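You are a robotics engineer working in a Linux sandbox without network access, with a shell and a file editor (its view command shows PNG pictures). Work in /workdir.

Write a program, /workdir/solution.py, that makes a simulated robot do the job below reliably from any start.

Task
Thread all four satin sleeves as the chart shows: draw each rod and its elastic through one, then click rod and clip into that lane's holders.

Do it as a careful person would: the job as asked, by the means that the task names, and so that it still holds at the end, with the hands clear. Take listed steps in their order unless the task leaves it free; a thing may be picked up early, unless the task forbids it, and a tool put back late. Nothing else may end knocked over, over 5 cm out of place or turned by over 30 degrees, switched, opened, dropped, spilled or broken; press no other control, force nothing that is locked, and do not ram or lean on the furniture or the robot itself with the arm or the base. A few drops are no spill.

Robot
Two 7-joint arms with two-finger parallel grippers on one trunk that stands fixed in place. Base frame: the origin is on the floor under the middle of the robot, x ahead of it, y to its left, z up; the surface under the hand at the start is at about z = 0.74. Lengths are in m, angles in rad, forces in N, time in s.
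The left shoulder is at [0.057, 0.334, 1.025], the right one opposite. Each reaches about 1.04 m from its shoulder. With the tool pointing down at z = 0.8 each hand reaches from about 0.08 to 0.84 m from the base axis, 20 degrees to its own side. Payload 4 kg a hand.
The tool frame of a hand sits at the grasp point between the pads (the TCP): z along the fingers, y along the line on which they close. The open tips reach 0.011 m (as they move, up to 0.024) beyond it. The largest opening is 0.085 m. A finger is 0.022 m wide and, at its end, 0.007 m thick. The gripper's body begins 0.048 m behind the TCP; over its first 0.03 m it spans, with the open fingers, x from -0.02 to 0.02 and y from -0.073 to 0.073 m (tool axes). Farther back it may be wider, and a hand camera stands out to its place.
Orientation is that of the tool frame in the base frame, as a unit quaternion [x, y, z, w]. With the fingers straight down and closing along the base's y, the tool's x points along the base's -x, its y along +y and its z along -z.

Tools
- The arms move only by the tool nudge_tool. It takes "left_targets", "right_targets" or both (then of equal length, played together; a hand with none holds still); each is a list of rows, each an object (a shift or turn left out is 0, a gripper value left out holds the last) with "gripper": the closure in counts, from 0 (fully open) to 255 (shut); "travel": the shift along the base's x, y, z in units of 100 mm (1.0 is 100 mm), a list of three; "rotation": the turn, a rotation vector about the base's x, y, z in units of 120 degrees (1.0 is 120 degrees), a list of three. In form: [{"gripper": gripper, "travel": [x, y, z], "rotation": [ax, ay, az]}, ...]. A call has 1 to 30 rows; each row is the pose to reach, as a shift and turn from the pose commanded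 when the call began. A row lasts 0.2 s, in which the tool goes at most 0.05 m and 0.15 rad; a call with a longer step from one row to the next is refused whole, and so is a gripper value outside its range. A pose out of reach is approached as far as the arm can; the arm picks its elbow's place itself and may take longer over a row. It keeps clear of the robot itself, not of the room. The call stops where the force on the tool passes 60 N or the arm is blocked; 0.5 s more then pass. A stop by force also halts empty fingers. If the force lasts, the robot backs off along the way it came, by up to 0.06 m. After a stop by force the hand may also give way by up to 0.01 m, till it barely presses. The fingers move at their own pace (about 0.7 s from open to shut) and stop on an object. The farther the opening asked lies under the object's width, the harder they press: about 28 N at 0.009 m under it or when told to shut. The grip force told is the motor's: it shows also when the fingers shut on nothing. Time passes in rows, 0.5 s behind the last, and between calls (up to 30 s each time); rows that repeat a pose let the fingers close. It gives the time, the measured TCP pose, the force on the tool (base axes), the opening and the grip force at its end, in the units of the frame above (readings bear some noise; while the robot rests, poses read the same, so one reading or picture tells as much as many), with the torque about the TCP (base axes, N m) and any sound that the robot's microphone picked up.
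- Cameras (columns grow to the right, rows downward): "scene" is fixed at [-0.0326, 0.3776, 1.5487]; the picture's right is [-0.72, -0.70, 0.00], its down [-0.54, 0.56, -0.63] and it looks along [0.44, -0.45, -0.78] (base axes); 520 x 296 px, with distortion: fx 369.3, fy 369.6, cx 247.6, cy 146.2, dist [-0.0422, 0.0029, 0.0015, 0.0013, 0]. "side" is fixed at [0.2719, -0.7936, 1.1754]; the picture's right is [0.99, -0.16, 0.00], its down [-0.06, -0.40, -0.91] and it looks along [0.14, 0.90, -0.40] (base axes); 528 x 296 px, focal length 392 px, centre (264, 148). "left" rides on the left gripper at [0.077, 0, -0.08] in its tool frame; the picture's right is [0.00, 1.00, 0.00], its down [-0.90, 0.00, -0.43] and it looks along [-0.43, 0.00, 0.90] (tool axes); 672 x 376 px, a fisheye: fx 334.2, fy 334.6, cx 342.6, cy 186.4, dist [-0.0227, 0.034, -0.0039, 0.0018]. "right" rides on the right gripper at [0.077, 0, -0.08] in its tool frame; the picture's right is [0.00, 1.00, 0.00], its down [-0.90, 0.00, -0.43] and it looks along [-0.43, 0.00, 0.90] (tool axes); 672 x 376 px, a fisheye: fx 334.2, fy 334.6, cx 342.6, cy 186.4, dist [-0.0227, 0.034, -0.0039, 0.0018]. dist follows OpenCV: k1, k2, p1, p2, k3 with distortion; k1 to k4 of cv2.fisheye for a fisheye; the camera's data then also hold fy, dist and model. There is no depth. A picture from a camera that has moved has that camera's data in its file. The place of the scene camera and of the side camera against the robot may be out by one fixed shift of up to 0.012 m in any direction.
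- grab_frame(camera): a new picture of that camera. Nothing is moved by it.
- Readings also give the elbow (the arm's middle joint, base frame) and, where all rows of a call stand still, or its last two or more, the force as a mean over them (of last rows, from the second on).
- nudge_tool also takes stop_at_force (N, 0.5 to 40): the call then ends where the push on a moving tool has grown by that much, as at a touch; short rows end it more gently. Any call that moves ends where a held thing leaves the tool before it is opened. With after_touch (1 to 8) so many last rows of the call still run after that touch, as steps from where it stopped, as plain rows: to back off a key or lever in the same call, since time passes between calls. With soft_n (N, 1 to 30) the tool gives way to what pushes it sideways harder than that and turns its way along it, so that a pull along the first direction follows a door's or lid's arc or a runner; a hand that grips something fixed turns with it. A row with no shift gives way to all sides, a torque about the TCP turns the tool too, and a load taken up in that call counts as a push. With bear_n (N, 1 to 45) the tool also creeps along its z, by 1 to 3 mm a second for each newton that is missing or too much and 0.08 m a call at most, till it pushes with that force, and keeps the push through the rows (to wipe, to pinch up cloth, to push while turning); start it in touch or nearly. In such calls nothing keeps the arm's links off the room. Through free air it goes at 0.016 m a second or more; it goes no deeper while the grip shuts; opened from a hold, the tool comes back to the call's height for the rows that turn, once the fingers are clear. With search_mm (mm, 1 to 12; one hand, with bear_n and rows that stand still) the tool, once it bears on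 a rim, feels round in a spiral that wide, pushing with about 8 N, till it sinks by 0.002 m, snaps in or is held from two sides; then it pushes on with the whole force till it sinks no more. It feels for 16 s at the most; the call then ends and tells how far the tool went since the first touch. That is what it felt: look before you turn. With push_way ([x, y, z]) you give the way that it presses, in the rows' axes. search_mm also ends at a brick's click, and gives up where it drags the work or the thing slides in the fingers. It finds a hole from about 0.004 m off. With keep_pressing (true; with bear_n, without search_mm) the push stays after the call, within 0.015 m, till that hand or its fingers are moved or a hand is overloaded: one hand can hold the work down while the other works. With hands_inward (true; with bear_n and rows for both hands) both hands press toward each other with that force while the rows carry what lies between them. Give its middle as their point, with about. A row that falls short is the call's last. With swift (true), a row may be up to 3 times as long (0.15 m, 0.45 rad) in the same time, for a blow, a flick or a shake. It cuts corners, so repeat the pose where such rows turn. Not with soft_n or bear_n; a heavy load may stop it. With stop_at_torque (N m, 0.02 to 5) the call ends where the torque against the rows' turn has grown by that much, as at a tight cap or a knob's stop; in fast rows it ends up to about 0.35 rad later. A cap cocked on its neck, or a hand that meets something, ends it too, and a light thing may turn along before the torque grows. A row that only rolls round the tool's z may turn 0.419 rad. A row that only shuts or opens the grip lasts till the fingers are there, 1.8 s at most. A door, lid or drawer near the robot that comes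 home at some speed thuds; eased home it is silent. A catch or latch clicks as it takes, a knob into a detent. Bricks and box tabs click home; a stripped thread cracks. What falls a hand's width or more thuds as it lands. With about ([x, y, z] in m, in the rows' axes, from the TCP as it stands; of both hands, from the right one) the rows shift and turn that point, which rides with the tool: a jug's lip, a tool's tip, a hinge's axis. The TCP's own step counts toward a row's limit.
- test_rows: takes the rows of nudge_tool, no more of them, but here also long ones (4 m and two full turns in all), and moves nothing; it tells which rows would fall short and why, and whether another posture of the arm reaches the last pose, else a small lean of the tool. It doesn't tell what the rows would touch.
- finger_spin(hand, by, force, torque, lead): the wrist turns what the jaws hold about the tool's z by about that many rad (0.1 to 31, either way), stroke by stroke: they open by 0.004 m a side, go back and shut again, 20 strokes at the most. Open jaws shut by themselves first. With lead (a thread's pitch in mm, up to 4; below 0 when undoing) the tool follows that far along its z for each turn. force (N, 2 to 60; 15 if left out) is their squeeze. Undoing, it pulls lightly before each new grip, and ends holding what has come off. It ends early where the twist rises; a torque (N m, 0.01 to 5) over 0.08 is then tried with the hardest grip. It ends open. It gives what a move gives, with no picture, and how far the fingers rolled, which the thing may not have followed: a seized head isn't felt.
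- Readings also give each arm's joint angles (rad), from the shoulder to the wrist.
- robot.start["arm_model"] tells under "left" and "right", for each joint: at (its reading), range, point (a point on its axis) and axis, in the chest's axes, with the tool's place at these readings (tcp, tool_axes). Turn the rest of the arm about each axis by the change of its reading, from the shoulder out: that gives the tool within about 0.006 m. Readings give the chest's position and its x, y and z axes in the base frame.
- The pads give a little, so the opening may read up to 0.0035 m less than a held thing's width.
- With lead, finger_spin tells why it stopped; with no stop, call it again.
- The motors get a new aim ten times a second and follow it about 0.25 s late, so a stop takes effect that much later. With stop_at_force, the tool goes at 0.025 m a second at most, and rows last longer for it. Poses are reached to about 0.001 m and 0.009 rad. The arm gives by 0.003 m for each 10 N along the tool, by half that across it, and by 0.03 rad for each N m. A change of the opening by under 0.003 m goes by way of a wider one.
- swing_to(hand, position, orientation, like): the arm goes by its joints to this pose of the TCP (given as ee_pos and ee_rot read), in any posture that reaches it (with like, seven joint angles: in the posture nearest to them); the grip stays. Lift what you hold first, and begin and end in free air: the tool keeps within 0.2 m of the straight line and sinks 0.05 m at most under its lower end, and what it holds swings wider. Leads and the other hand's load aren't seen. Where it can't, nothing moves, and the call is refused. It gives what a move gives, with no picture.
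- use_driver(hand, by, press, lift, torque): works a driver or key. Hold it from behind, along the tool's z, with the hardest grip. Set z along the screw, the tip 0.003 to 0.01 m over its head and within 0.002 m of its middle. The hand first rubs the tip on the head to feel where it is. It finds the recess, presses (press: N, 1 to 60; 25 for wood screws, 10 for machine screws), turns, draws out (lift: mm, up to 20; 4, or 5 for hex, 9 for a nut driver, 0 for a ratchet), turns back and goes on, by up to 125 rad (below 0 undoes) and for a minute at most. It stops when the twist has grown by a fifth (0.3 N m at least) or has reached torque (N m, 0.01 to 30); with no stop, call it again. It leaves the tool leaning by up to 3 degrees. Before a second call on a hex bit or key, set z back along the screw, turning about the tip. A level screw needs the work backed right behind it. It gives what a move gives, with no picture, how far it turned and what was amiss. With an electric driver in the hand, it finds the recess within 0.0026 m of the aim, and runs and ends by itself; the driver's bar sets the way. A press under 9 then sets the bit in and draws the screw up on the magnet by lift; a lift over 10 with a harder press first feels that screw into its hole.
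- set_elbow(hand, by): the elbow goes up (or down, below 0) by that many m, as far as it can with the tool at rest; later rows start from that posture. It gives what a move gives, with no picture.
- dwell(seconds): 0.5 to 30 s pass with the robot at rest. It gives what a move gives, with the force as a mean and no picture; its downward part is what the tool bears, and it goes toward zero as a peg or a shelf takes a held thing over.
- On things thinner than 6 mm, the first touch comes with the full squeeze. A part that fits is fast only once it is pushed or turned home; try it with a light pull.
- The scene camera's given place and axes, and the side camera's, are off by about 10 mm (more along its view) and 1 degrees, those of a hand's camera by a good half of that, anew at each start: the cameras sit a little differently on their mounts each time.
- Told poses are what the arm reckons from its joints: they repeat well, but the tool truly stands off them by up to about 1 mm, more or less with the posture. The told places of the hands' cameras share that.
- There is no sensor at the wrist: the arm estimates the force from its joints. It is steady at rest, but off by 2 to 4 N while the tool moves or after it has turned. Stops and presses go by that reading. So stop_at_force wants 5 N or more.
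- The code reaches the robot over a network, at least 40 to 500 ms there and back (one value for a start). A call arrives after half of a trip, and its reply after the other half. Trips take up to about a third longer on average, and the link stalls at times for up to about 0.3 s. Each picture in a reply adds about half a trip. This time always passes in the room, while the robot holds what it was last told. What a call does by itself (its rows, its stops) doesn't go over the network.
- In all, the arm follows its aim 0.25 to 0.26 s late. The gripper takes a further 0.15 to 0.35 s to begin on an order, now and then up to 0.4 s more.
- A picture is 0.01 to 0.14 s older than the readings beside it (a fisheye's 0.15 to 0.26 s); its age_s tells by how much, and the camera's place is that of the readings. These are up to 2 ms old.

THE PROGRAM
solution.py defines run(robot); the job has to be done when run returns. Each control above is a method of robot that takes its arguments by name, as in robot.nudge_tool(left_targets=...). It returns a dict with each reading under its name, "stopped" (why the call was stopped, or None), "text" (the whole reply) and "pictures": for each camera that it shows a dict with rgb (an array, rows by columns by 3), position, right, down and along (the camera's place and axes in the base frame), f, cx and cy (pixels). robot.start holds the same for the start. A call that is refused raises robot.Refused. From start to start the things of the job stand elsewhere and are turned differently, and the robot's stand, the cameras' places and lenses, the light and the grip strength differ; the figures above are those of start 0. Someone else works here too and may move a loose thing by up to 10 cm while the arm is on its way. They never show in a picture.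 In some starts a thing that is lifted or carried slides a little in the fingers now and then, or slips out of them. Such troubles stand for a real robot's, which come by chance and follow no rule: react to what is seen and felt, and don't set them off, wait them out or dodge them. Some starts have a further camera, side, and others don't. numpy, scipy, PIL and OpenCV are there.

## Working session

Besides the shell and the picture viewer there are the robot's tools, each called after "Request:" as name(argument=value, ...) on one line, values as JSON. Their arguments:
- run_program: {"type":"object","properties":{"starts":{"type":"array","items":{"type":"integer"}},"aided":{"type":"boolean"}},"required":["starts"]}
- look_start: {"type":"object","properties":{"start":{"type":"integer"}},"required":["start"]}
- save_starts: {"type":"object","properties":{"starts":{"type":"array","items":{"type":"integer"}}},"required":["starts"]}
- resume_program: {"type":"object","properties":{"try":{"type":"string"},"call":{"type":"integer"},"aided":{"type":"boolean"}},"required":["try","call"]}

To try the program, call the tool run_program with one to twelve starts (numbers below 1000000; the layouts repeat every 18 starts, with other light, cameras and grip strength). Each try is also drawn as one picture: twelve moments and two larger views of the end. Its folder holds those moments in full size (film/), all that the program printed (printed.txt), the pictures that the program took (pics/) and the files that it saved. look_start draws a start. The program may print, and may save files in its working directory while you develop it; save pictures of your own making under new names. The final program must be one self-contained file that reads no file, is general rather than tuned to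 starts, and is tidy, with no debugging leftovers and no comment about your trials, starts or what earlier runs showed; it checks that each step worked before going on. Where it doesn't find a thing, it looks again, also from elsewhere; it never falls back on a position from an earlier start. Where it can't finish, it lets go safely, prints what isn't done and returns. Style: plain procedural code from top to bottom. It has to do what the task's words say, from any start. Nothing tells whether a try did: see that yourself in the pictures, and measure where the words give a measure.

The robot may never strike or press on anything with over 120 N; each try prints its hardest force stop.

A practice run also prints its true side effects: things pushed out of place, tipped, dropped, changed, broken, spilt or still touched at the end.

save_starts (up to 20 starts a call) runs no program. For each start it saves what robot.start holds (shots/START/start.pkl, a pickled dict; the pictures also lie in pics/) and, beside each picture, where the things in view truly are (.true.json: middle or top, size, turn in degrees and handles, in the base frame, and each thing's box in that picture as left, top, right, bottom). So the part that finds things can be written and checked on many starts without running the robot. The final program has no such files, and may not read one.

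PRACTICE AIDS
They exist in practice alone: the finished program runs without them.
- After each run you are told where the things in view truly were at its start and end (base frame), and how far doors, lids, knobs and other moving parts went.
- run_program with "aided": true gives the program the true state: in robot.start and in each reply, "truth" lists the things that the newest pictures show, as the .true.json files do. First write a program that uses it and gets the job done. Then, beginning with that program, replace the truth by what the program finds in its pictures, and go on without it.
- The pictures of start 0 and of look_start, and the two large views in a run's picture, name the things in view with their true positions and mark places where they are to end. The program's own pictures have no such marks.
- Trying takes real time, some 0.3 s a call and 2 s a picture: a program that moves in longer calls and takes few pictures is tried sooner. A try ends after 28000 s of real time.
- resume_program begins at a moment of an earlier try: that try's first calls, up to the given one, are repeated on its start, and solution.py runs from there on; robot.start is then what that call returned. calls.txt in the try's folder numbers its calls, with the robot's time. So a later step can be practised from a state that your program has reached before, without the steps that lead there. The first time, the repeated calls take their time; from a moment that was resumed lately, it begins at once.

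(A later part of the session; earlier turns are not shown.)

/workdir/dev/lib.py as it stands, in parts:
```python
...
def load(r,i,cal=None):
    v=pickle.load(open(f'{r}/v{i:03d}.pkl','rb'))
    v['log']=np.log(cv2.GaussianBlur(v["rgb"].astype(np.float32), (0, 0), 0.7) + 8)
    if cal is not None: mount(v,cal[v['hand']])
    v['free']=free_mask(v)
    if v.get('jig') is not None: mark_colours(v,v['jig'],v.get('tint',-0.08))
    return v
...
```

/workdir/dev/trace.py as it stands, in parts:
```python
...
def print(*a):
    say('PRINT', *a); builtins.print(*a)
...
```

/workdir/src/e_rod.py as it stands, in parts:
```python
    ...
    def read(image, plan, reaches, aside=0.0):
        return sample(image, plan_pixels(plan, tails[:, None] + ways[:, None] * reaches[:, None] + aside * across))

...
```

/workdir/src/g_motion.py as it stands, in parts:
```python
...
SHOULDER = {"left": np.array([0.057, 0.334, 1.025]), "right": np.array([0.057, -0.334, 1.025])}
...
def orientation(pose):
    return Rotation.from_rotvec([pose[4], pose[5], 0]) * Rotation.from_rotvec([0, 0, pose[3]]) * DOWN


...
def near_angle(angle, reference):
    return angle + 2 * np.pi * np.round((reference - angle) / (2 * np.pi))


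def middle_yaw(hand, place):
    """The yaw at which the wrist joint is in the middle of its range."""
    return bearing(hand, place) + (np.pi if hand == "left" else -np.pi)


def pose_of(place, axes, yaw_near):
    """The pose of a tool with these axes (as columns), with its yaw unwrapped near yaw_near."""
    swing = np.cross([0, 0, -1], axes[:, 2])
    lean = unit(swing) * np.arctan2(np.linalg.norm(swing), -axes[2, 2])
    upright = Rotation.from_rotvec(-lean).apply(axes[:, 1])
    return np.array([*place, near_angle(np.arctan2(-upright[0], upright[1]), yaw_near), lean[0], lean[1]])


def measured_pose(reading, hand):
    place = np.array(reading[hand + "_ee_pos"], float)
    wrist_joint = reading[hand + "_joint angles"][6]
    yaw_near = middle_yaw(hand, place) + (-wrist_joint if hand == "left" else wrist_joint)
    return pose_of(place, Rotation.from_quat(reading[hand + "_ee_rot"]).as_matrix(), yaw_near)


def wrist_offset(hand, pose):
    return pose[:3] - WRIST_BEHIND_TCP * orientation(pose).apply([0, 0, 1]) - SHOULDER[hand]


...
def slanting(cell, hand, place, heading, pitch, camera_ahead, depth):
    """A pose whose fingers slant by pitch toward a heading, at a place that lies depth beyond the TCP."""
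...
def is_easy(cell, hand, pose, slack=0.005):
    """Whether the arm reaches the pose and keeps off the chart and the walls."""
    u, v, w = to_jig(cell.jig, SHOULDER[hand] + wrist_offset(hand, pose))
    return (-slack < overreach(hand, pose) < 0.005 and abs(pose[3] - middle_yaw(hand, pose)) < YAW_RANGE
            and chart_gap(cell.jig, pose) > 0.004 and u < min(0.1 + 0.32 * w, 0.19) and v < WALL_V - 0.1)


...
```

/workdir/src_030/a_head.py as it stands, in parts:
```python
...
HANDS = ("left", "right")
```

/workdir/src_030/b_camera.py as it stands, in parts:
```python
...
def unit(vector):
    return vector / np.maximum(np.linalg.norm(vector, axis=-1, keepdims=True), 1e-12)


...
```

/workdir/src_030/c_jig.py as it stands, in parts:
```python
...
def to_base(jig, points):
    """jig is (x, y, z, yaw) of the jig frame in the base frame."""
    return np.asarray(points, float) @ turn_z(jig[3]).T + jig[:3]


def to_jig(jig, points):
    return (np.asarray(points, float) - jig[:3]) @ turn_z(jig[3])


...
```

Request:
run_program(starts=[1,3,4,5,6,9,10,11], aided=true)

```text
start 1: the program ran to its end; ended at 810 s after 434 calls; force stops 0; side effects: none; picture: runs/032_start1/film.png
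truly, at the start (base frame, m): elastic cord middle [0.406, 0.179, 0.755]; stop clip middle [0.399, 0.248, 0.771], turned -90.0 degrees; jig rod middle [0.392, 0.063, 0.766], turned -90.0 degrees; elastic cord middle [0.474, 0.198, 0.755]; stop clip middle [0.467, 0.311, 0.765], turned -117.0 degrees; jig rod middle [0.468, 0.062, 0.766], turned -90.0 degrees; elastic cord middle [0.611, 0.172, 0.755]; stop clip middle [0.724, 0.178, 0.759], turned 166.0 degrees; jig rod middle [0.544, 0.062, 0.766], turned -90.0 degrees; elastic cord middle [0.596, 0.205, 0.755]; stop clip middle [0.613, 0.318, 0.763], turned -130.0 degrees; jig rod middle [0.62, 0.061, 0.766], turned -90.0 degrees; threading jig middle [0.518, -0.073, 0.773], turned -90.0 degrees; threading chart middle [0.747, -0.08, 0.886], turned -90.0 degrees
truly, at the end (base frame, m): elastic cord middle [0.404, -0.075, 0.772]; stop clip middle [0.43, 0.018, 0.778], turned -91.0 degrees; jig rod middle [0.39, -0.247, 0.771], turned -90.0 degrees; elastic cord middle [0.479, -0.075, 0.772]; stop clip middle [0.505, 0.017, 0.778], turned -90.0 degrees; jig rod middle [0.466, -0.248, 0.771], turned -90.0 degrees; elastic cord middle [0.554, -0.076, 0.772]; stop clip middle [0.582, 0.017, 0.778], turned -91.0 degrees; jig rod middle [0.542, -0.248, 0.771], turned -90.0 degrees; elastic cord middle [0.628, -0.077, 0.771]; stop clip middle [0.657, 0.017, 0.778], turned -90.0 degrees; jig rod middle [0.618, -0.249, 0.771], turned -90.0 degrees; threading jig middle [0.518, -0.073, 0.773], turned -90.0 degrees; threading chart middle [0.747, -0.08, 0.886], turned -90.0 degrees
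blue lane: stopped in row 2 (left hand): the held thing left the tool; the commanded pose is now the measured one

start 3: the program ran to its end; ended at 770 s after 419 calls; force stops 0; side effects: none; picture: runs/032_start3/film.png
truly, at the start (base frame, m): elastic cord middle [0.321, 0.145, 0.755]; stop clip middle [0.342, 0.259, 0.765], turned -83.0 degrees; jig rod middle [0.302, 0.005, 0.766], turned -90.0 degrees; elastic cord middle [0.391, 0.122, 0.755]; stop clip middle [0.384, 0.191, 0.771], turned -90.0 degrees; jig rod middle [0.378, 0.005, 0.766], turned -90.0 degrees; elastic cord middle [0.42, 0.178, 0.758]; stop clip middle [0.411, 0.253, 0.765], turned -179.0 degrees; jig rod middle [0.454, 0.005, 0.766], turned -90.0 degrees; elastic cord middle [0.523, 0.136, 0.755]; stop clip middle [0.498, 0.215, 0.772], turned -135.0 degrees; jig rod middle [0.53, 0.005, 0.766], turned -90.0 degrees; threading chart middle [0.647, -0.13, 0.886], turned -90.0 degrees; threading jig middle [0.43, -0.13, 0.773], turned -90.0 degrees
truly, at the end (base frame, m): elastic cord middle [0.313, -0.133, 0.772]; stop clip middle [0.34, -0.039, 0.778], turned -90.0 degrees; jig rod middle [0.302, -0.305, 0.771], turned -90.0 degrees; elastic cord middle [0.391, -0.132, 0.772]; stop clip middle [0.416, -0.039, 0.778], turned -90.0 degrees; jig rod middle [0.378, -0.305, 0.771], turned -90.0 degrees; elastic cord middle [0.468, -0.127, 0.773]; stop clip middle [0.492, -0.039, 0.778], turned -89.0 degrees; jig rod middle [0.454, -0.305, 0.771], turned -90.0 degrees; elastic cord middle [0.542, -0.132, 0.772]; stop clip middle [0.568, -0.039, 0.778], turned -90.0 degrees; jig rod middle [0.53, -0.305, 0.771], turned -90.0 degrees; threading jig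 middle [0.429, -0.13, 0.773], turned -90.0 degrees; threading chart middle [0.647, -0.13, 0.886], turned -90.0 degrees

start 4: the program ran to its end; ended at 811 s after 578 calls; force stops 0; side effects: none; picture: runs/032_start4/film.png
truly, at the start (base frame, m): elastic cord middle [0.279, 0.116, 0.754]; stop clip middle [0.309, 0.146, 0.771], turned 100.0 degrees; jig rod middle [0.293, -0.056, 0.766], turned -90.0 degrees; elastic cord middle [0.404, 0.102, 0.755]; stop clip middle [0.441, 0.2, 0.759], turned -95.0 degrees; jig rod middle [0.369, -0.057, 0.766], turned -90.0 degrees; elastic cord middle [0.411, 0.131, 0.757]; stop clip middle [0.38, 0.196, 0.765], turned 94.0 degrees; jig rod middle [0.445, -0.057, 0.766], turned -90.0 degrees; elastic cord middle [0.553, 0.081, 0.755]; stop clip middle [0.563, 0.171, 0.771], turned -41.0 degrees; jig rod middle [0.521, -0.058, 0.766], turned -90.0 degrees; threading jig middle [0.419, -0.192, 0.773], turned -90.0 degrees; threading chart middle [0.651, -0.177, 0.886], turned -90.0 degrees
truly, at the end (base frame, m): elastic cord middle [0.319, -0.024, 0.759]; stop clip middle [0.373, 0.048, 0.758], turned -90.0 degrees; jig rod middle [0.292, -0.183, 0.782], turned -90.0 degrees; elastic cord middle [0.38, -0.194, 0.772]; stop clip middle [0.406, -0.101, 0.778], turned -90.0 degrees; jig rod middle [0.366, -0.367, 0.771], turned -91.0 degrees; elastic cord middle [0.453, -0.195, 0.771]; stop clip middle [0.482, -0.102, 0.778], turned -91.0 degrees; jig rod middle [0.442, -0.367, 0.771], turned -91.0 degrees; elastic cord middle [0.529, -0.196, 0.772]; stop clip middle [0.558, -0.103, 0.778], turned -90.0 degrees; jig rod middle [0.518, -0.368, 0.771], turned -91.0 degrees; threading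 jig middle [0.419, -0.192, 0.773], turned -90.0 degrees; threading chart middle [0.651, -0.177, 0.886], turned -90.0 degrees
yellow lane: stopped in row 6 (left hand): the force on the tool changed by as much as was asked; the commanded pose now lies on the row's line, as far along as the tool got
red lane: stopped in row 2 (left hand): the arm was blocked (upper arm on something outside); the commanded pose is now the measured one
red lane: stopped in row 2 (left hand): the arm was blocked (upper arm on something outside); the commanded pose is now the measured one
red lane: stopped in row 2 (left hand): the arm was blocked (upper arm on something outside); the commanded pose is now the measured one
red lane: stopped in row 2 (left hand): the arm was blocked (upper arm on something outside); the commanded pose is now the measured one
red lane: stopped in row 2 (left hand): the arm was blocked (upper arm on something outside); the commanded pose is now the measured one
red lane: stopped in row 2 (left hand): the arm was blocked (upper arm on something outside); the commanded pose is now the measured one
red lane: stopped in row 2 (left hand): the arm was blocked (upper arm on something outside); the commanded pose is now the measured one
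red lane: stopped in row 2 (left hand): the arm was blocked (upper arm on something outside); the commanded pose is now the measured one
not done: red lane

start 5: the program ran to its end; ended at 898 s after 544 calls; force stops 0; side effects: none; picture: runs/032_start5/film.png
truly, at the start (base frame, m): elastic cord middle [0.391, 0.083, 0.753]; stop clip middle [0.37, 0.176, 0.765], turned -151.0 degrees; jig rod middle [0.32, -0.037, 0.756], turned -142.0 degrees; elastic cord middle [0.378, 0.03, 0.755]; stop clip middle [0.376, 0.128, 0.771], turned -101.0 degrees; jig rod middle [0.367, -0.091, 0.767], turned -90.0 degrees; elastic cord middle [0.39, 0.075, 0.756]; stop clip middle [0.29, 0.144, 0.769], turned 29.0 degrees; jig rod middle [0.444, -0.091, 0.766], turned -90.0 degrees; elastic cord middle [0.553, 0.08, 0.753]; stop clip middle [0.605, 0.123, 0.766], turned 92.0 degrees; jig rod middle [0.52, -0.091, 0.766], turned -90.0 degrees; threading chart middle [0.647, -0.23, 0.886], turned -90.0 degrees; threading jig middle [0.419, -0.226, 0.773], turned -90.0 degrees
truly, at the end (base frame, m): elastic cord middle [0.303, -0.221, 0.773]; stop clip middle [0.33, -0.135, 0.778], turned -91.0 degrees; jig rod middle [0.291, -0.4, 0.771], turned -90.0 degrees; elastic cord middle [0.378, -0.229, 0.773]; stop clip middle [0.406, -0.135, 0.778], turned -90.0 degrees; jig rod middle [0.367, -0.401, 0.771], turned -90.0 degrees; elastic cord middle [0.447, -0.224, 0.771]; stop clip middle [0.482, -0.135, 0.778], turned -90.0 degrees; jig rod middle [0.443, -0.401, 0.771], turned -90.0 degrees; elastic cord middle [0.532, -0.228, 0.773]; stop clip middle [0.558, -0.136, 0.778], turned -90.0 degrees; jig rod middle [0.519, -0.401, 0.771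], turned -90.0 degrees; threading jig middle [0.419, -0.226, 0.773], turned -90.0 degrees; threading chart middle [0.647, -0.23, 0.886], turned -90.0 degrees

start 6: the program ran to its end; ended at 719 s after 459 calls; force stops 0; side effects: none; picture: runs/032_start6/film.png
truly, at the start (base frame, m): elastic cord middle [0.375, 0.153, 0.755]; stop clip middle [0.362, 0.201, 0.771], turned -9.0 degrees; jig rod middle [0.347, -0.001, 0.766], turned -90.0 degrees; elastic cord middle [0.436, 0.115, 0.755]; stop clip middle [0.429, 0.184, 0.771], turned -90.0 degrees; jig rod middle [0.423, -0.001, 0.766], turned -90.0 degrees; elastic cord middle [0.5, 0.15, 0.755]; stop clip middle [0.5, 0.232, 0.771], turned -78.0 degrees; jig rod middle [0.499, -0.001, 0.766], turned -90.0 degrees; elastic cord middle [0.598, 0.136, 0.755]; stop clip middle [0.666, 0.224, 0.765], turned -156.0 degrees; jig rod middle [0.575, -0.001, 0.766], turned -90.0 degrees; threading chart middle [0.697, -0.13, 0.886], turned -90.0 degrees; threading jig middle [0.474, -0.136, 0.773], turned -90.0 degrees
truly, at the end (base frame, m): elastic cord middle [0.359, -0.138, 0.772]; stop clip middle [0.385, -0.046, 0.778], turned -92.0 degrees; jig rod middle [0.346, -0.311, 0.771], turned -90.0 degrees; elastic cord middle [0.435, -0.139, 0.772]; stop clip middle [0.461, -0.046, 0.778], turned -91.0 degrees; jig rod middle [0.422, -0.311, 0.771], turned -90.0 degrees; elastic cord middle [0.509, -0.133, 0.773]; stop clip middle [0.537, -0.046, 0.778], turned -91.0 degrees; jig rod middle [0.498, -0.311, 0.771], turned -90.0 degrees; elastic cord middle [0.586, -0.139, 0.772]; stop clip middle [0.613, -0.046, 0.778], turned -90.0 degrees; jig rod middle [0.574, -0.311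, 0.771], turned -90.0 degrees; threading jig middle [0.474, -0.136, 0.773], turned -90.0 degrees; threading chart middle [0.697, -0.13, 0.886], turned -90.0 degrees

start 9: the program ran to its end; ended at 800 s after 523 calls; force stops 0; side effects: none; picture: runs/032_start9/film.png
truly, at the start (base frame, m): elastic cord middle [0.265, 0.122, 0.755]; stop clip middle [0.258, 0.19, 0.771], turned -90.0 degrees; jig rod middle [0.252, 0.005, 0.766], turned -90.0 degrees; elastic cord middle [0.328, 0.157, 0.754]; stop clip middle [0.316, 0.279, 0.759], turned -93.0 degrees; jig rod middle [0.328, 0.005, 0.766], turned -90.0 degrees; elastic cord middle [0.438, 0.133, 0.755]; stop clip middle [0.512, 0.21, 0.771], turned -118.0 degrees; jig rod middle [0.404, 0.005, 0.766], turned -90.0 degrees; elastic cord middle [0.452, 0.167, 0.754]; stop clip middle [0.431, 0.267, 0.759], turned -158.0 degrees; jig rod middle [0.48, 0.005, 0.766], turned -90.0 degrees; threading chart middle [0.597, -0.13, 0.886], turned -90.0 degrees; threading jig middle [0.379, -0.13, 0.773], turned -90.0 degrees
truly, at the end (base frame, m): elastic cord middle [0.265, -0.133, 0.772]; stop clip middle [0.29, -0.039, 0.778], turned -90.0 degrees; jig rod middle [0.252, -0.305, 0.771], turned -89.0 degrees; elastic cord middle [0.34, -0.133, 0.772]; stop clip middle [0.366, -0.039, 0.778], turned -91.0 degrees; jig rod middle [0.328, -0.305, 0.771], turned -90.0 degrees; elastic cord middle [0.414, -0.133, 0.772]; stop clip middle [0.442, -0.039, 0.778], turned -88.0 degrees; jig rod middle [0.404, -0.305, 0.771], turned -90.0 degrees; elastic cord middle [0.492, -0.131, 0.772]; stop clip middle [0.518, -0.039, 0.778], turned -90.0 degrees; jig rod middle [0.48, -0.305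, 0.771], turned -90.0 degrees; threading jig middle [0.38, -0.13, 0.773], turned -90.0 degrees; threading chart middle [0.597, -0.13, 0.886], turned -90.0 degrees
white lane: the clip doesn't click into its tray

start 10: the program ran to its end; ended at 657 s after 424 calls; force stops 0; side effects: none; picture: runs/032_start10/film.png
truly, at the start (base frame, m): elastic cord middle [0.506, 0.086, 0.755]; stop clip middle [0.629, 0.089, 0.759], turned 116.0 degrees; jig rod middle [0.313, 0.052, 0.754], turned -177.0 degrees; elastic cord middle [0.382, 0.09, 0.755]; stop clip middle [0.405, 0.174, 0.771], turned -173.0 degrees; jig rod middle [0.378, -0.045, 0.766], turned -90.0 degrees; elastic cord middle [0.538, 0.109, 0.753]; stop clip middle [0.605, 0.175, 0.768], turned 12.0 degrees; jig rod middle [0.454, -0.045, 0.766], turned -90.0 degrees; elastic cord middle [0.421, 0.118, 0.755]; stop clip middle [0.338, 0.216, 0.748], turned -84.0 degrees; jig rod middle [0.56, -0.007, 0.754], turned -56.0 degrees; threading jig middle [0.429, -0.18, 0.773], turned -90.0 degrees; threading chart middle [0.647, -0.18, 0.886], turned -90.0 degrees
truly, at the end (base frame, m): elastic cord middle [0.542, -0.182, 0.771]; stop clip middle [0.568, -0.089, 0.778], turned -90.0 degrees; jig rod middle [0.53, -0.355, 0.771], turned -90.0 degrees; elastic cord middle [0.389, -0.183, 0.772]; stop clip middle [0.416, -0.089, 0.778], turned -90.0 degrees; jig rod middle [0.378, -0.355, 0.771], turned -90.0 degrees; elastic cord middle [0.458, -0.175, 0.773]; stop clip middle [0.492, -0.089, 0.778], turned -91.0 degrees; jig rod middle [0.454, -0.355, 0.771], turned -90.0 degrees; elastic cord middle [0.312, -0.176, 0.772]; stop clip middle [0.34, -0.089, 0.778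], turned -91.0 degrees; jig rod middle [0.302, -0.355, 0.771], turned -90.0 degrees; threading jig middle [0.429, -0.18, 0.773], turned -90.0 degrees; threading chart middle [0.647, -0.18, 0.886], turned -90.0 degrees

start 11: the program ran to its end; ended at 780 s after 419 calls; force stops 0; side effects: none; picture: runs/032_start11/film.png
truly, at the start (base frame, m): elastic cord middle [0.413, 0.184, 0.755]; stop clip middle [0.497, 0.264, 0.759], turned 141.0 degrees; jig rod middle [0.352, 0.005, 0.766], turned -90.0 degrees; elastic cord middle [0.406, 0.157, 0.754]; stop clip middle [0.366, 0.266, 0.759], turned -114.0 degrees; jig rod middle [0.428, 0.005, 0.766], turned -90.0 degrees; elastic cord middle [0.575, 0.171, 0.755]; stop clip middle [0.661, 0.211, 0.767], turned 97.0 degrees; jig rod middle [0.504, 0.005, 0.766], turned -90.0 degrees; elastic cord middle [0.547, 0.146, 0.755]; stop clip middle [0.575, 0.196, 0.771], turned -179.0 degrees; jig rod middle [0.58, 0.005, 0.766], turned -90.0 degrees; threading jig middle [0.479, -0.13, 0.773], turned -90.0 degrees; threading chart middle [0.697, -0.13, 0.886], turned -90.0 degrees
truly, at the end (base frame, m): elastic cord middle [0.363, -0.131, 0.771]; stop clip middle [0.39, -0.039, 0.778], turned -91.0 degrees; jig rod middle [0.352, -0.305, 0.771], turned -90.0 degrees; elastic cord middle [0.44, -0.128, 0.772]; stop clip middle [0.466, -0.039, 0.778], turned -91.0 degrees; jig rod middle [0.428, -0.305, 0.771], turned -90.0 degrees; elastic cord middle [0.515, -0.126, 0.772]; stop clip middle [0.542, -0.039, 0.778], turned -91.0 degrees; jig rod middle [0.504, -0.305, 0.771], turned -90.0 degrees; elastic cord middle [0.589, -0.128, 0.772]; stop clip middle [0.618, -0.039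, 0.778], turned -90.0 degrees; jig rod middle [0.58, -0.305, 0.771], turned -90.0 degrees; threading jig middle [0.48, -0.13, 0.773], turned -90.0 degrees; threading chart middle [0.697, -0.13, 0.886], turned -90.0 degrees
```

```bash
cd /workdir; grep -n -m1 -B22 -A14 'PRINT red' runs/032_start4/log.txt | cut -c1-190; echo; grep -n -B10 -A6 'PRINT yellow' runs/032_start4/log.txt | cut -c1-150; grep -h 'hardest press\|leant' runs/032_start*/log.txt | cut -c1-200 | head -3
```

```text
476-   . 571.5 l [-48.7, 241.2, 45.3] [121.0, 0.0, 0.0] F [0.0, -1.6, -0.5] w 0.0125 e 0.37  
477-   . 572.9 l [-49.1, 241.2, 102.8] [121.0, 0.0, 0.0] F [0.4, -4.6, -0.4] w 0.0125 e 0.4  
478-   . 574.5 l [-48.9, 241.4, 102.8] [89.0, 0.0, 0.0] F [-0.1, -1.6, -1.5] w 0.0125 e 0.41  
479-   . 577.2 l [-48.9, 240.7, 46.6] [89.0, 0.0, 0.0] F [-0.8, 0.5, 1.6] w 0.0125 e 0.39  
480-   . 578.8 l [-48.9, 240.8, 46.6] [89.0, 0.0, 0.0] F [0.0, 1.3, 2.0] w 0.0349 e 0.39  
481-   . 580.0 l [-48.6, 240.8, 72.2] [89.0, 0.0, 0.0] F [2.2, 2.1, 1.3] w 0.0349 e 0.4  
482-   . 581.1 l [-48.5, 240.9, 108.5] [89.0, 0.0, 0.0] F [-1.2, 0.7, 2.0] w 0.0349 e 0.41  
483-   . 582.3 l [-89.2, 219.0, 108.6] [89.0, 0.0, 0.0] F [1.6, 1.5, 1.3] w 0.0853 e 0.4  
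484-   . view 71 left
485-   . 583.8 l [-8.4, 219.5, 108.3] [89.0, 0.0, 0.0] F [2.0, 0.6, 0.4] w 0.0853 e 0.4  
486-   . view 72 left
487-  = fit_clip clip [-47.6, 208.3, 2.6] yaw -90 tilt 135 sc 0.59 0.55 err [1.6, 0.5, 0.6] true -90.0 135
488-> turn_clip [[True, 1.0, False, 0.62], [False, 0.5, True, 1.12], [True, 0, True, 0], [False, 0, False, 0]]
489-   . 586.7 l [-17.7, 233.9, 104.5] [89.0, -13.0, 0.0] F [-1.0, -0.5, 2.8] w 0.0304 e 0.46  
490-   . 587.9 l [-23.6, 244.8, 100.8] [90.0, -22.0, 0.0] F [1.2, 0.3, 2.0] w 0.0304 e 0.52  
491-   . 590.1 l [-29.1, 253.0, 98.6] [90.0, -30.0, 0.0] F [-1.4, 1.6, 2.5] w 0.0304 e 0.56  
492-   . 593.0 l [-34.0, 261.5, 97.2] [90.0, -37.0, 0.0] F [1.9, 0.8, 1.5] w 0.0304 e 0.57  
493-   . 595.9 l [-39.6, 270.8, 94.1] [90.0, -44.0, 0.0] F [1.0, 1.0, 1.9] w 0.0304 e 0.54  
494-   . 597.8 l [-42.5, 277.1, 92.8] [90.0, -49.0, 0.0] F [1.4, -1.9, 0.7] w 0.0304 e 0.57  
495-   . 599.6 l [-45.2, 280.7, 92.1] [90.0, -53.0, 0.0] F [1.4, -0.8, 1.3] w 0.0304 e 0.58  
496-   . 602.0 l [-48.2, 286.3, 90.6] [90.0, -57.0, 0.0] F [1.6, -0.4, 1.3] w 0.0304 e 0.57  
497-   . 603.3 l [-49.3, 284.6, 68.3] [89.0, -57.0, 1.0] F [1.0, -0.2, 4.1] w 0.0304 e 0.68 stopped in row 2 (left hand): the arm was blocked (upper arm on something outside); the commanded 
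498:PRINT red lane: stopped in row 2 (left hand): the arm was blocked (upper arm on something outside); the commanded pose is now the measured one
499-> recover
500-   . 604.3 l [-49.6, 285.4, 109.7] [89.0, -57.0, 1.0] F [-1.0, 1.1, 2.2] w 0.0304 e 0.66  ['the left upper arm leant on something, up to 6 N']
501-> take_clip 0
502-   . 605.8 l [-50.1, 283.5, 109.6] [89.0, -55.0, 1.0] F [0.1, -1.1, -0.9] w 0.0848 e 0.65  
503-   . 608.1 l [-52.4, 281.3, 109.7] [89.0, -52.0, 1.0] F [0.6, -0.6, 2.0] w 0.0848 e 0.59  
504-   . 610.3 l [-54.8, 277.0, 110.4] [89.0, -48.0, 1.0] F [0.5, -0.3, 1.8] w 0.0848 e 0.53  
505-   . 611.3 l [-58.5, 271.8, 109.7] [89.0, -42.0, 1.0] F [1.1, 0.1, 1.2] w 0.0848 e 0.51  
506-   . 612.3 l [-63.5, 265.8, 109.8] [89.0, -36.0, 0.0] F [1.6, 1.0, 1.0] w 0.0848 e 0.48  
507-   . 613.5 l [-69.3, 257.9, 109.1] [89.0, -27.0, 0.0] F [3.4, 0.2, 2.4] w 0.0848 e 0.45  
508-   . 614.7 l [-76.2, 248.6, 110.0] [89.0, -17.0, 0.0] F [1.2, 1.9, 1.4] w 0.0848 e 0.4  
509-   . 615.9 l [-85.0, 237.3, 109.5] [89.0, -4.0, 0.0] F [0.0, 1.8, 0.8] w 0.0848 e 0.33  
510-   . 616.9 l [-87.2, 233.9, 109.9] [89.0, 0.0, 0.0] F [-0.1, 1.1, 1.3] w 0.0848 e 0.32  
511-   . view 73 left
512-   . 618.4 l [-7.1, 234.1, 109.5] [89.0, 0.0, 0.0] F [-0.2, -0.1, 0.5] w 0.0848 e 0.3  

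327-> take_clip 1
328-   . 399.4 l [-80.4, 260.2, 109.8] [89.0, 0.0, 0.0] F [-0.3, 0.6, -2.2] w 0.0853 e 0.42  
329-   . view 49 left
330-   . 400.9 l [0.5, 259.5, 110.0] [89.0, 0.0, 0.0] F [0.9, 0.0, -0.7] w 0.0853 e 0.42  
331-   . view 50 left
332-  = fit_clip clip [-30.3, 269.4, 46.1] yaw 57 tilt 111 sc 0.76 -0.08 err [-0.1, -0.0, -2.7] true 60.0 108
333-> push_clip_over
334-   . 403.6 l [-17.1, 295.5, 112.8] [62.0, 0.0, 0.0] F [0.1, -0.6, -2.0] w 0.0 e 0.46  
335-   . 406.2 l [-17.6, 295.4, 62.1] [62.0, 0.0, 0.0] F [1.8, 2.3, 0.4] w 0.0 e 0.44  
336-   . 408.1 l [-26.3, 276.5, 64.1] [61.0, -0.0, 0.0] F [-1.1, 0.2, 1.9] w 0.0 e 0.42 stopped in row 6 (left hand): the force on the tool changed by
337:PRINT yellow lane: stopped in row 6 (left hand): the force on the tool changed by as much as was asked; the commanded pose now lies on the row's l
338-> recover
339-   . 409.6 l [-26.4, 276.9, 63.3] [61.0, -0.0, 0.0] F [-0.2, -0.5, 2.4] w 0.02 e 0.42  
340-   . 410.6 l [-27.2, 277.1, 108.8] [61.0, -0.0, 0.0] F [0.3, -1.3, -1.0] w 0.02 e 0.44  
341-> take_clip 1
342-   . 412.2 l [-70.2, 281.6, 108.2] [89.0, 0.0, 0.0] F [-0.1, -0.5, 0.7] w 0.0848 e 0.43  
343-   . view 51 left
   . 603.3 l [-49.3, 284.6, 68.3] [89.0, -57.0, 1.0] F [1.0, -0.2, 4.1] w 0.0304 e 0.68 stopped in row 2 (left hand): the arm was blocked (upper arm on something outside); the commanded pose is now th
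   . 604.3 l [-49.6, 285.4, 109.7] [89.0, -57.0, 1.0] F [-1.0, 1.1, 2.2] w 0.0304 e 0.66  ['the left upper arm leant on something, up to 6 N']
   . 630.9 l [-49.7, 285.5, 70.3] [90.0, -57.0, -0.0] F [0.6, -0.6, 0.5] w 0.0304 e 0.68 stopped in row 2 (left hand): the arm was blocked (upper arm on something outside); the commanded pose is now t
```

```bash
cd /workdir; grep -n -B8 -A8 'PRINT' runs/032_start1/log.txt | cut -c1-150; grep -n -B34 -A12 'PRINT' runs/032_start9/log.txt | grep -v view | cut -c1-130
```

```text
247-   . view 42 right
248-   . 358.7 r [24.7, -53.6, 45.9] [-90.0, 0.0, 0.0] F [0.6, -0.4, -0.5] w 0.0204 e -0.2  
249-   . 360.7 r [24.8, -53.7, 46.3] [-90.0, 0.0, 0.0] F [0.7, -0.2, -0.2] w 0.0053 e -0.2  
250-> draw_through 2
251-   . 361.7 r [24.8, -54.0, 50.8] [-90.0, 0.0, 0.0] F [1.1, -0.3, -1.5] w 0.0053 e -0.2  
252-   . 370.3 l [25.0, 250.7, 264.3] [90.0, 0.0, 0.0] F [-0.3, -2.1, 1.2] w 0.0127 e 0.35  
253-   . 371.5 l [25.4, 249.5, 262.9] [90.0, 0.0, 0.0] F [-0.1, 1.2, -2.2] w 0.0 e 0.35 stopped in row 2 (left hand): the held thing left the tool; th
254-   . 371.5 r [25.4, -55.9, 49.9] [-90.0, -0.0, 0.0] F [-0.1, -0.3, 0.3] w 0.0053 e -0.2 stopped in row 2 (left hand): the held thing left the tool
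255:PRINT blue lane: stopped in row 2 (left hand): the held thing left the tool; the commanded pose is now the measured one
256-> recover
257-   . 373.5 l [25.4, 249.6, 262.8] [90.0, 0.0, 0.0] F [0.4, 0.8, -1.7] w 0.0199 e 0.35  
258-> take_clip 2
259-   . 375.3 l [-16.3, 228.2, 109.6] [90.0, 0.0, 0.0] F [0.6, 1.6, -0.5] w 0.0852 e 0.33  
260-   . view 43 left
261-   . 377.1 l [63.9, 229.3, 109.2] [90.0, 0.0, 0.0] F [-1.0, 0.2, 0.0] w 0.0852 e 0.32  
262-   . view 44 left
263-  = fit_clip clip [22.9, 241.0, 0.7] yaw -84 tilt 2 sc 0.69 0.82 err [-1.7, -0.1, 1.9] true -85.0 0
117-   . 138.4 l [137.5, 97.5, 53.9] [90.0, -2.0, -10.0] F [-0.3, -0.7, 0.3] w 0.0122 e 0.3  
118-   . 139.6 l [137.7, 97.2, 53.2] [90.0, -2.0, -10.0] F [-0.1, 1.7, 2.2] w 0.0122 e 0.3  
119-   . 140.8 l [138.3, 97.9, 68.8] [90.0, -2.0, -10.0] F [-1.0, 0.8, -0.2] w 0.0122 e 0.3  
121-  = refit_clip clip [140.2, 65.0, 17.8] yaw -89 tilt 1 sc 0.57 0.71 err [-0.8, 0.8, -3.2] true -89.0 1
122-  = fit_jig [[378.2, -131.9, 752.0, 4.8], 0.708]
123-   . 142.1 l [139.5, 99.4, 64.8] [89.0, -4.0, -9.0] F [-0.9, -0.2, -0.3] w 0.0122 e 0.31  
124-   . 143.9 l [139.6, 99.0, 55.6] [89.0, -4.0, -9.0] F [0.3, -0.1, -0.2] w 0.0122 e 0.31  
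125-   . 145.1 l [139.6, 98.7, 53.8] [89.0, -4.0, -9.0] F [0.5, 0.2, 1.4] w 0.0122 e 0.31  
126-   . 146.3 l [139.7, 98.7, 53.5] [89.0, -4.0, -9.0] F [-0.5, 0.7, 3.9] w 0.0122 e 0.31  
127-   . 147.5 l [138.5, 98.6, 68.1] [89.0, -4.0, -9.0] F [-1.1, 1.2, -0.1] w 0.0122 e 0.31  
129-  = refit_clip clip [138.8, 65.3, 16.3] yaw -90 tilt 1 sc 0.53 0.72 err [-1.3, 0.8, -4.4] true -90.0 3
130-  = fit_jig [[378.1, -132.2, 752.0, 4.4], 0.7163]
131-   . 148.9 l [137.1, 98.7, 67.2] [88.0, -3.0, -9.0] F [-0.8, 2.4, -0.5] w 0.0122 e 0.31  
132-   . 150.7 l [136.8, 98.9, 57.6] [88.0, -3.0, -9.0] F [0.4, -0.8, -0.5] w 0.0122 e 0.31  
133-   . 151.9 l [137.2, 98.2, 56.5] [88.0, -3.0, -9.0] F [0.2, -0.5, 0.0] w 0.0122 e 0.3  
134-   . 153.1 l [137.7, 98.2, 54.1] [88.0, -3.0, -9.0] F [1.5, 0.6, 0.7] w 0.0122 e 0.3  
135-   . 154.3 l [137.2, 98.2, 70.3] [88.0, -3.0, -9.0] F [-0.5, -0.5, -1.0] w 0.0122 e 0.31  
137-  = refit_clip clip [138.1, 65.6, 18.2] yaw -90 tilt 1 sc 0.54 0.71 err [-0.8, 1.7, -4.5] true -90.0 2
138-  = fit_jig [[378.5, -132.1, 752.0, 4.0], 0.7714]
139-   . 155.6 l [138.0, 99.0, 67.1] [89.0, -2.0, -10.0] F [-1.1, -0.5, 1.4] w 0.0122 e 0.31  
140-   . 157.4 l [137.6, 99.2, 57.1] [89.0, -2.0, -10.0] F [0.1, -0.9, 1.3] w 0.0122 e 0.3  
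141-   . 158.6 l [137.9, 99.7, 55.3] [89.0, -2.0, -10.0] F [-0.1, 1.0, -1.5] w 0.0122 e 0.3  
142-   . 159.8 l [137.8, 99.5, 54.5] [89.0, -2.0, -10.0] F [0.5, 1.0, 0.6] w 0.0122 e 0.3  
143-   . 161.0 l [138.3, 97.3, 70.6] [89.0, -2.0, -10.0] F [0.4, 2.6, 0.4] w 0.0122 e 0.31  
145-  = refit_clip clip [139.3, 64.7, 19.5] yaw -90 tilt 1 sc 0.56 0.70 err [-0.5, 0.5, -3.8] true -89.0 2
146-  = fit_jig [[378.2, -132.2, 752.0, 4.2], 0.7698]
147-   . 162.3 l [137.1, 96.1, 65.3] [89.0, -3.0, -10.0] F [0.3, 1.0, 1.0] w 0.0122 e 0.3  
148-   . 164.1 l [137.7, 96.1, 56.4] [89.0, -3.0, -10.0] F [1.5, -0.1, 0.2] w 0.0122 e 0.3  
149-   . 165.3 l [137.3, 96.2, 53.8] [89.0, -3.0, -10.0] F [-0.8, -0.5, -2.1] w 0.0122 e 0.3  
150-   . 166.5 l [137.7, 95.9, 53.4] [89.0, -3.0, -10.0] F [-0.8, 0.8, 2.5] w 0.0122 e 0.3  
151:PRINT white lane: the clip doesn't click into its tray
152-> recover
153-> draw_through 3
154-   . 167.2 r [100.8, -236.5, 49.9] [-90.0, 0.0, 0.0] F [0.7, -2.4, -1.4] w 0.0047 e -0.28  
155-   . 171.7 l [136.9, 157.9, 111.1] [89.0, -3.0, -10.0] F [0.4, -1.1, -0.3] w 0.0122 e 0.36  
156-   . 171.7 r [100.9, -236.5, 49.8] [-90.0, 0.0, 0.0] F [-0.5, 0.6, 1.4] w 0.0047 e -0.28  
157-   . 175.3 l [137.3, 98.2, 77.3] [89.0, -3.0, -10.0] F [0.1, 2.1, -1.6] w 0.0122 e 0.31  
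158-   . 175.3 r [101.1, -237.3, 49.9] [-90.0, 0.0, 0.0] F [-0.6, 0.9, 1.0] w 0.0047 e -0.28  
159-> press_clip 3
160-   . 176.3 l [136.9, 98.6, 69.1] [89.0, -3.0, -10.0] F [-0.5, 1.8, -0.3] w 0.0122 e 0.31  
162-  = refit_clip clip [138.8, 65.7, 17.7] yaw -89 tilt 1 sc 0.53 0.70 err [-0.6, 0.8, -4.0] true -89.0 2
163-  = fit_jig [[378.4, -131.9, 752.0, 3.9], 0.7518]
```

```bash
cd /workdir; cat > dev/t_post.py <<'E'
import sys; sys.path.insert(0,'/workdir/dev')
from lib import *
UPPER_ARM, FOREARM = 0.4208, 0.3145
def posture(hand, pose):
    offset = wrist_offset(hand, pose)
    distance, across = np.linalg.norm(offset), unit(np.cross([0, 0, 1], offset))
    lift = np.arccos(np.clip((UPPER_ARM ** 2 + distance ** 2 - FOREARM ** 2) / (2 * UPPER_ARM * distance), -1, 1))
    elbow = Rotation.from_rotvec(-lift * across).apply(unit(offset) * UPPER_ARM)
    forearm = unit(offset - elbow)
    frame = Rotation.from_matrix(np.stack([np.cross(across, forearm), across, forearm], 1))
    return SHOULDER[hand] + elbow, (frame.inv() * orientation(pose)).as_euler("ZYZ")
if __name__=='__main__':
    v=pickle.load(open('runs/030_start2/v020.pkl','rb')); jig=v['jig']
    p0=pose_of(v['tcp'],v['tool'],1.6); goal = np.array([*to_base(jig, (0.067, 0.297, 0.093)), *np.radians([106, -55, -16])])
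    for p in np.linspace(p0,goal,11):
        e,q=posture('left',p); print(to_jig(jig,e).round(3),q.round(2))
    s=pickle.load(open('shots/0/start.pkl','rb'))
    for h in HANDS: print(posture(h,measured_pose(s,h)), s[h+'_joint angles'])
E
python dev/t_post.py; python - <<'E'
import json
for s in range(18):
    T=json.load(open(f'/workdir/shots/{s}/pics/000_scene.true.json'))['things']
    print(s,[t['centre'][:2] for t in T if t['name']=='threading jig'],[t['centre'][:2] for t in T if t['name']=='threading chart'],end='; ')
E
```

```text
[-0.086  0.407  0.589] [-0.    1.01 -2.22]
[-0.095  0.426  0.604] [-0.09  0.86 -2.16]
[-0.103  0.444  0.616] [-0.2   0.72 -2.05]
[-0.108  0.46   0.625] [-0.38  0.6  -1.88]
[-0.109  0.474  0.63 ] [-0.64  0.5  -1.61]
[-0.107  0.487  0.632] [-0.98  0.47 -1.26]
[-0.099  0.498  0.63 ] [-1.33  0.49 -0.88]
[-0.086  0.509  0.625] [-1.6   0.58 -0.57]
[-0.067  0.521  0.614] [-1.77  0.7  -0.34]
[-0.043  0.534  0.597] [-1.86  0.84 -0.17]
[-0.015  0.549  0.575] [-1.9   0.99 -0.04]
(array([0.13275152, 0.33069394, 1.43891233]), array([ 0.00213279,  1.35936401, -0.04406143])) [-0.677, 0.288, -0.929, 1.585, 0.236, 1.384, 2.866]
(array([ 0.19685322, -0.24086098,  1.41079637]), array([5.68498563e-04, 1.38578416e+00, 5.85421117e-01])) [0.393, 0.421, -0.295, 1.349, 0.12, 1.388, 2.456]
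0 [[0.419, -0.146]] [[0.647, -0.13]]; 1 [[0.518, -0.073]] [[0.747, -0.08]]; 2 [[0.374, -0.238]] [[0.597, -0.23]]; 3 [[0.43, -0.13]] [[0.647, -0.13]]; 4 [[0.419, -0.192]] [[0.651, -0.177]]; 5 [[0.419, -0.226]] [[0.647, -0.23]]; 6 [[0.474, -0.136]] [[0.697, -0.13]]; 7 [[0.373, -0.161]] [[0.597, -0.18]]; 8 [[0.53, -0.18]] [[0.747, -0.18]]; 9 [[0.379, -0.13]] [[0.597, -0.13]]; 10 [[0.429, -0.18]] [[0.647, -0.18]]; 11 [[0.479, -0.13]] [[0.697, -0.13]]; 12 [[0.525, -0.177]] [[0.747, -0.18]]; 13 [[0.378, -0.089]] [[0.597, -0.08]]; 14 [[0.43, -0.13]] [[0.652, -0.181]]; 15 [[0.426, -0.163]] [[0.647, -0.18]]; 16 [[0.421, -0.17]] [[0.647, -0.18]]; 17 [[0.374, -0.059]] [[0.597, -0.08]]; 
```

```bash
cd /workdir; cat > dev/t_post2.py <<'E'
import sys; sys.path.insert(0,'/workdir/dev')
from t_post import *
def margins(cell,pose):
    out=[]
    for sh in (0.4,0.6,0.8,1):
        p=pose*[1,1,1,1,sh,sh]; e,q=posture('left',p); roll=middle_yaw('left',p)-p[3]
        out.append((abs(near_angle(q[2]+np.pi,roll)),q[1],-q[1],to_jig(cell.jig,e)[1],abs(q[0])))
    o=np.max(out,0); return o
def ok(cell,pose):
    o=margins(cell,pose); return is_easy(cell,'left',pose) and o[0]<2.7 and o[1]<1.9 and -o[2]>0.3 and o[3]<0.55
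for x,y in ((0.374,-0.238),(0.419,-0.192),(0.374,-0.059),(0.379,-0.13),(0.43,-0.13),(0.479,-0.13),(0.518,-0.073),(0.53,-0.18)):
    cell=SimpleNamespace(jig=np.array([x,y,0.752,0])); print(x,y)
    for u in (-0.07,0.07):
        P=to_base(cell.jig,(u,0.27,0.04))
        print('  u',u,' | '.join('%d %.2f '%(a,p)+''.join('#' if ok(cell,slanting(cell,'left',P,np.radians(h),p,a,0.014)) else '.' for h in range(-180,180,30)) for a,p in ((1,1.0),(0,0.5),(0,0.35),(0,0.62),(1,1.12),(1,1.25))))
E
python dev/t_post2.py
```

```text
0.374 -0.238
  u -0.07 1 1.00 ............ | 0 0.50 ###...###### | 0 0.35 ###...###### | 0 0.62 ####..###### | 1 1.12 ............ | 1 1.25 ............
  u 0.07 1 1.00 ........#... | 0 0.50 ..##..#####. | 0 0.35 ####..###### | 0 0.62 ..##..#####. | 1 1.12 ........#... | 1 1.25 ........#...
0.419 -0.192
  u -0.07 1 1.00 ............ | 0 0.50 ####..###### | 0 0.35 ####..###### | 0 0.62 ####..###### | 1 1.12 ............ | 1 1.25 ............
  u 0.07 1 1.00 ........##.. | 0 0.50 ..##..#####. | 0 0.35 ####...##### | 0 0.62 ..##..#####. | 1 1.12 ........#... | 1 1.25 ........#...
0.374 -0.059
  u -0.07 1 1.00 ............ | 0 0.50 ###.....#### | 0 0.35 ###.....#### | 0 0.62 ###.....#### | 1 1.12 ............ | 1 1.25 ............
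  u 0.07 1 1.00 ............ | 0 0.50 ..###..####. | 0 0.35 #####..##### | 0 0.62 ..###..####. | 1 1.12 ............ | 1 1.25 ............
0.379 -0.13
  u -0.07 1 1.00 ............ | 0 0.50 ###....##### | 0 0.35 ###....##### | 0 0.62 ###....##### | 1 1.12 ............ | 1 1.25 ............
  u 0.07 1 1.00 .........#.. | 0 0.50 ..##...####. | 0 0.35 ####...##### | 0 0.62 ..##...####. | 1 1.12 .........#.. | 1 1.25 .........#..
0.43 -0.13
  u -0.07 1 1.00 ............ | 0 0.50 ####...##### | 0 0.35 ####...##### | 0 0.62 ####...##### | 1 1.12 ............ | 1 1.25 ............
  u 0.07 1 1.00 ........##.. | 0 0.50 ..###..####. | 0 0.35 #####..##### | 0 0.62 ..###..####. | 1 1.12 ........##.. | 1 1.25 ............
0.479 -0.13
  u -0.07 1 1.00 ............ | 0 0.50 ####...##### | 0 0.35 ####...##### | 0 0.62 ####...##### | 1 1.12 ............ | 1 1.25 ............
  u 0.07 1 1.00 ...#....##.. | 0 0.50 ..###..####. | 0 0.35 #####..##### | 0 0.62 ..###..####. | 1 1.12 ........#... | 1 1.25 ........#...
0.518 -0.073
  u -0.07 1 1.00 ............ | 0 0.50 #####..##### | 0 0.35 #####..##### | 0 0.62 #####..##### | 1 1.12 ............ | 1 1.25 ............
  u 0.07 1 1.00 ...#....##.. | 0 0.50 ..###..####. | 0 0.35 #####..##### | 0 0.62 ..###..####. | 1 1.12 ...#....##.. | 1 1.25 ...#....#...
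0.53 -0.18
  u -0.07 1 1.00 .##.....##.. | 0 0.50 ####...##### | 0 0.35 ####..###### | 0 0.62 ####...##### | 1 1.12 ..#.....#... | 1 1.25 ..#.....#...
  u 0.07 1 1.00 ...#...##... | 0 0.50 ..###..###.. | 0 0.35 #####..##### | 0 0.62 ..###..###.. | 1 1.12 ...#....#... | 1 1.25 ........#...
```

```bash
cd /workdir; cat > dev/t_post3.py <<'E'
exec(open('/workdir/dev/t_post2.py').read().split('for x,y in')[0])
for x,y in ((0.374,-0.238),(0.374,-0.059),(0.43,-0.13),(0.518,-0.073),(0.53,-0.18)):
    cell=SimpleNamespace(jig=np.array([x,y,0.752,0])); print(x,y)
    for u,v in ((-0.07,0.23),(-0.02,0.22),(0.07,0.25)):
        P=to_base(cell.jig,(u,v,0.04)); s=''
        for h in (0,15,30,45,60,75,90,105):
            p=slanting(cell,'left',P,np.radians(h),1.12,1,0.014); o=margins(cell,p)
            s+=' %d:%s%.2f/%.2f/%.2f'%(h,' ' if is_easy(cell,'left',p) else 'X',o[0],-o[2],o[1])
        print('  ',u,s)
E
python dev/t_post3.py
```

```text
0.374 -0.238
   -0.07  0: 3.19/0.49/1.12 15: 2.95/0.63/1.19 30: 2.81/0.77/1.34 45: 2.73/0.90/1.51 60: 2.70/1.02/1.70 75: 2.73/1.13/1.89 90: 2.82/1.21/2.07 105:X2.95/1.27/2.22
   -0.02  0: 3.16/0.47/1.12 15: 2.92/0.63/1.18 30: 2.75/0.78/1.32 45: 2.66/0.93/1.51 60: 2.62/1.06/1.72 75: 2.65/1.18/1.95 90:X2.74/1.28/2.19 105:X2.88/1.36/2.51
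   0.07  0: 3.21/0.40/1.14 15: 2.96/0.57/1.13 30: 2.75/0.73/1.24 45: 2.62/0.90/1.42 60: 2.54/1.05/1.65 75: 2.53/1.20/1.90 90:X2.61/1.32/2.25 105:X2.74/1.43/2.45
0.374 -0.059
   -0.07  0:X3.66/0.48/1.09 15:X3.62/0.44/0.99 30: 3.30/0.48/1.04 45: 3.10/0.57/1.15 60: 2.99/0.67/1.28 75: 2.94/0.77/1.41 90: 2.93/0.85/1.54 105: 2.95/0.92/1.65
   -0.02  0:X3.44/0.41/1.29 15:X3.59/0.42/1.08 30: 3.27/0.49/1.08 45: 3.05/0.60/1.17 60: 2.92/0.71/1.31 75: 2.86/0.82/1.46 90: 2.85/0.92/1.61 105: 2.88/1.00/1.74
   0.07  0:X3.23/0.29/1.64 15:X3.59/0.35/1.24 30: 3.28/0.45/1.11 45: 3.03/0.58/1.16 60: 2.86/0.72/1.28 75: 2.76/0.85/1.45 90: 2.72/0.98/1.63 105: 2.73/1.08/1.82
0.43 -0.13
   -0.07  0:X3.65/0.37/1.19 15: 3.32/0.46/1.10 30: 3.06/0.57/1.15 45: 2.90/0.70/1.28 60: 2.81/0.83/1.44 75: 2.78/0.94/1.61 90: 2.79/1.04/1.77 105: 2.86/1.12/1.91
   -0.02  0:X3.54/0.34/1.25 15: 3.25/0.45/1.12 30: 3.00/0.59/1.16 45: 2.83/0.73/1.29 60: 2.73/0.87/1.47 75: 2.69/1.00/1.66 90: 2.70/1.11/1.85 105: 2.78/1.21/2.04
   0.07  0: 3.43/0.26/1.33 15: 3.23/0.40/1.14 30: 2.97/0.56/1.13 45: 2.77/0.73/1.24 60: 2.64/0.89/1.43 75: 2.57/1.04/1.64 90: 2.55/1.18/1.89 105:X2.63/1.30/2.19
0.518 -0.073
   -0.07  0:X3.44/0.28/1.48 15: 3.45/0.37/1.18 30: 3.16/0.49/1.12 45: 2.93/0.64/1.20 60: 2.79/0.78/1.34 75: 2.71/0.92/1.53 90: 2.69/1.04/1.72 105: 2.72/1.15/1.91
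   -0.02  0:X3.49/0.24/1.42 15: 3.32/0.37/1.17 30: 3.05/0.52/1.12 45: 2.83/0.68/1.21 60: 2.69/0.84/1.38 75: 2.61/0.99/1.58 90: 2.57/1.13/1.81 105: 2.63/1.25/2.06
   0.07  0: 3.28/0.18/1.33 15: 3.19/0.35/1.15 30: 2.96/0.53/1.09 45: 2.73/0.71/1.17 60: 2.56/0.89/1.35 75: 2.45/1.06/1.59 90: 2.39/1.23/1.88 105:X2.45/1.39/2.26
0.53 -0.18
   -0.07  0: 3.32/0.35/1.19 15: 3.06/0.50/1.12 30: 2.83/0.67/1.19 45: 2.68/0.83/1.35 60: 2.58/0.99/1.56 75: 2.54/1.13/1.80 90: 2.59/1.26/2.07 105:X2.71/1.37/2.43
   -0.02  0: 3.21/0.36/1.15 15: 2.97/0.53/1.10 30: 2.74/0.71/1.19 45: 2.58/0.88/1.36 60: 2.48/1.05/1.60 75: 2.43/1.21/1.88 90:X2.49/1.36/2.28 105:X2.62/1.49/2.41
   0.07  0: 3.12/0.35/1.10 15: 2.91/0.53/1.05 30: 2.67/0.72/1.12 45: 2.48/0.91/1.31 60: 2.34/1.10/1.56 75:X2.24/1.30/1.92 90:X2.30/1.49/2.20 105:X2.46/1.69/2.34
```

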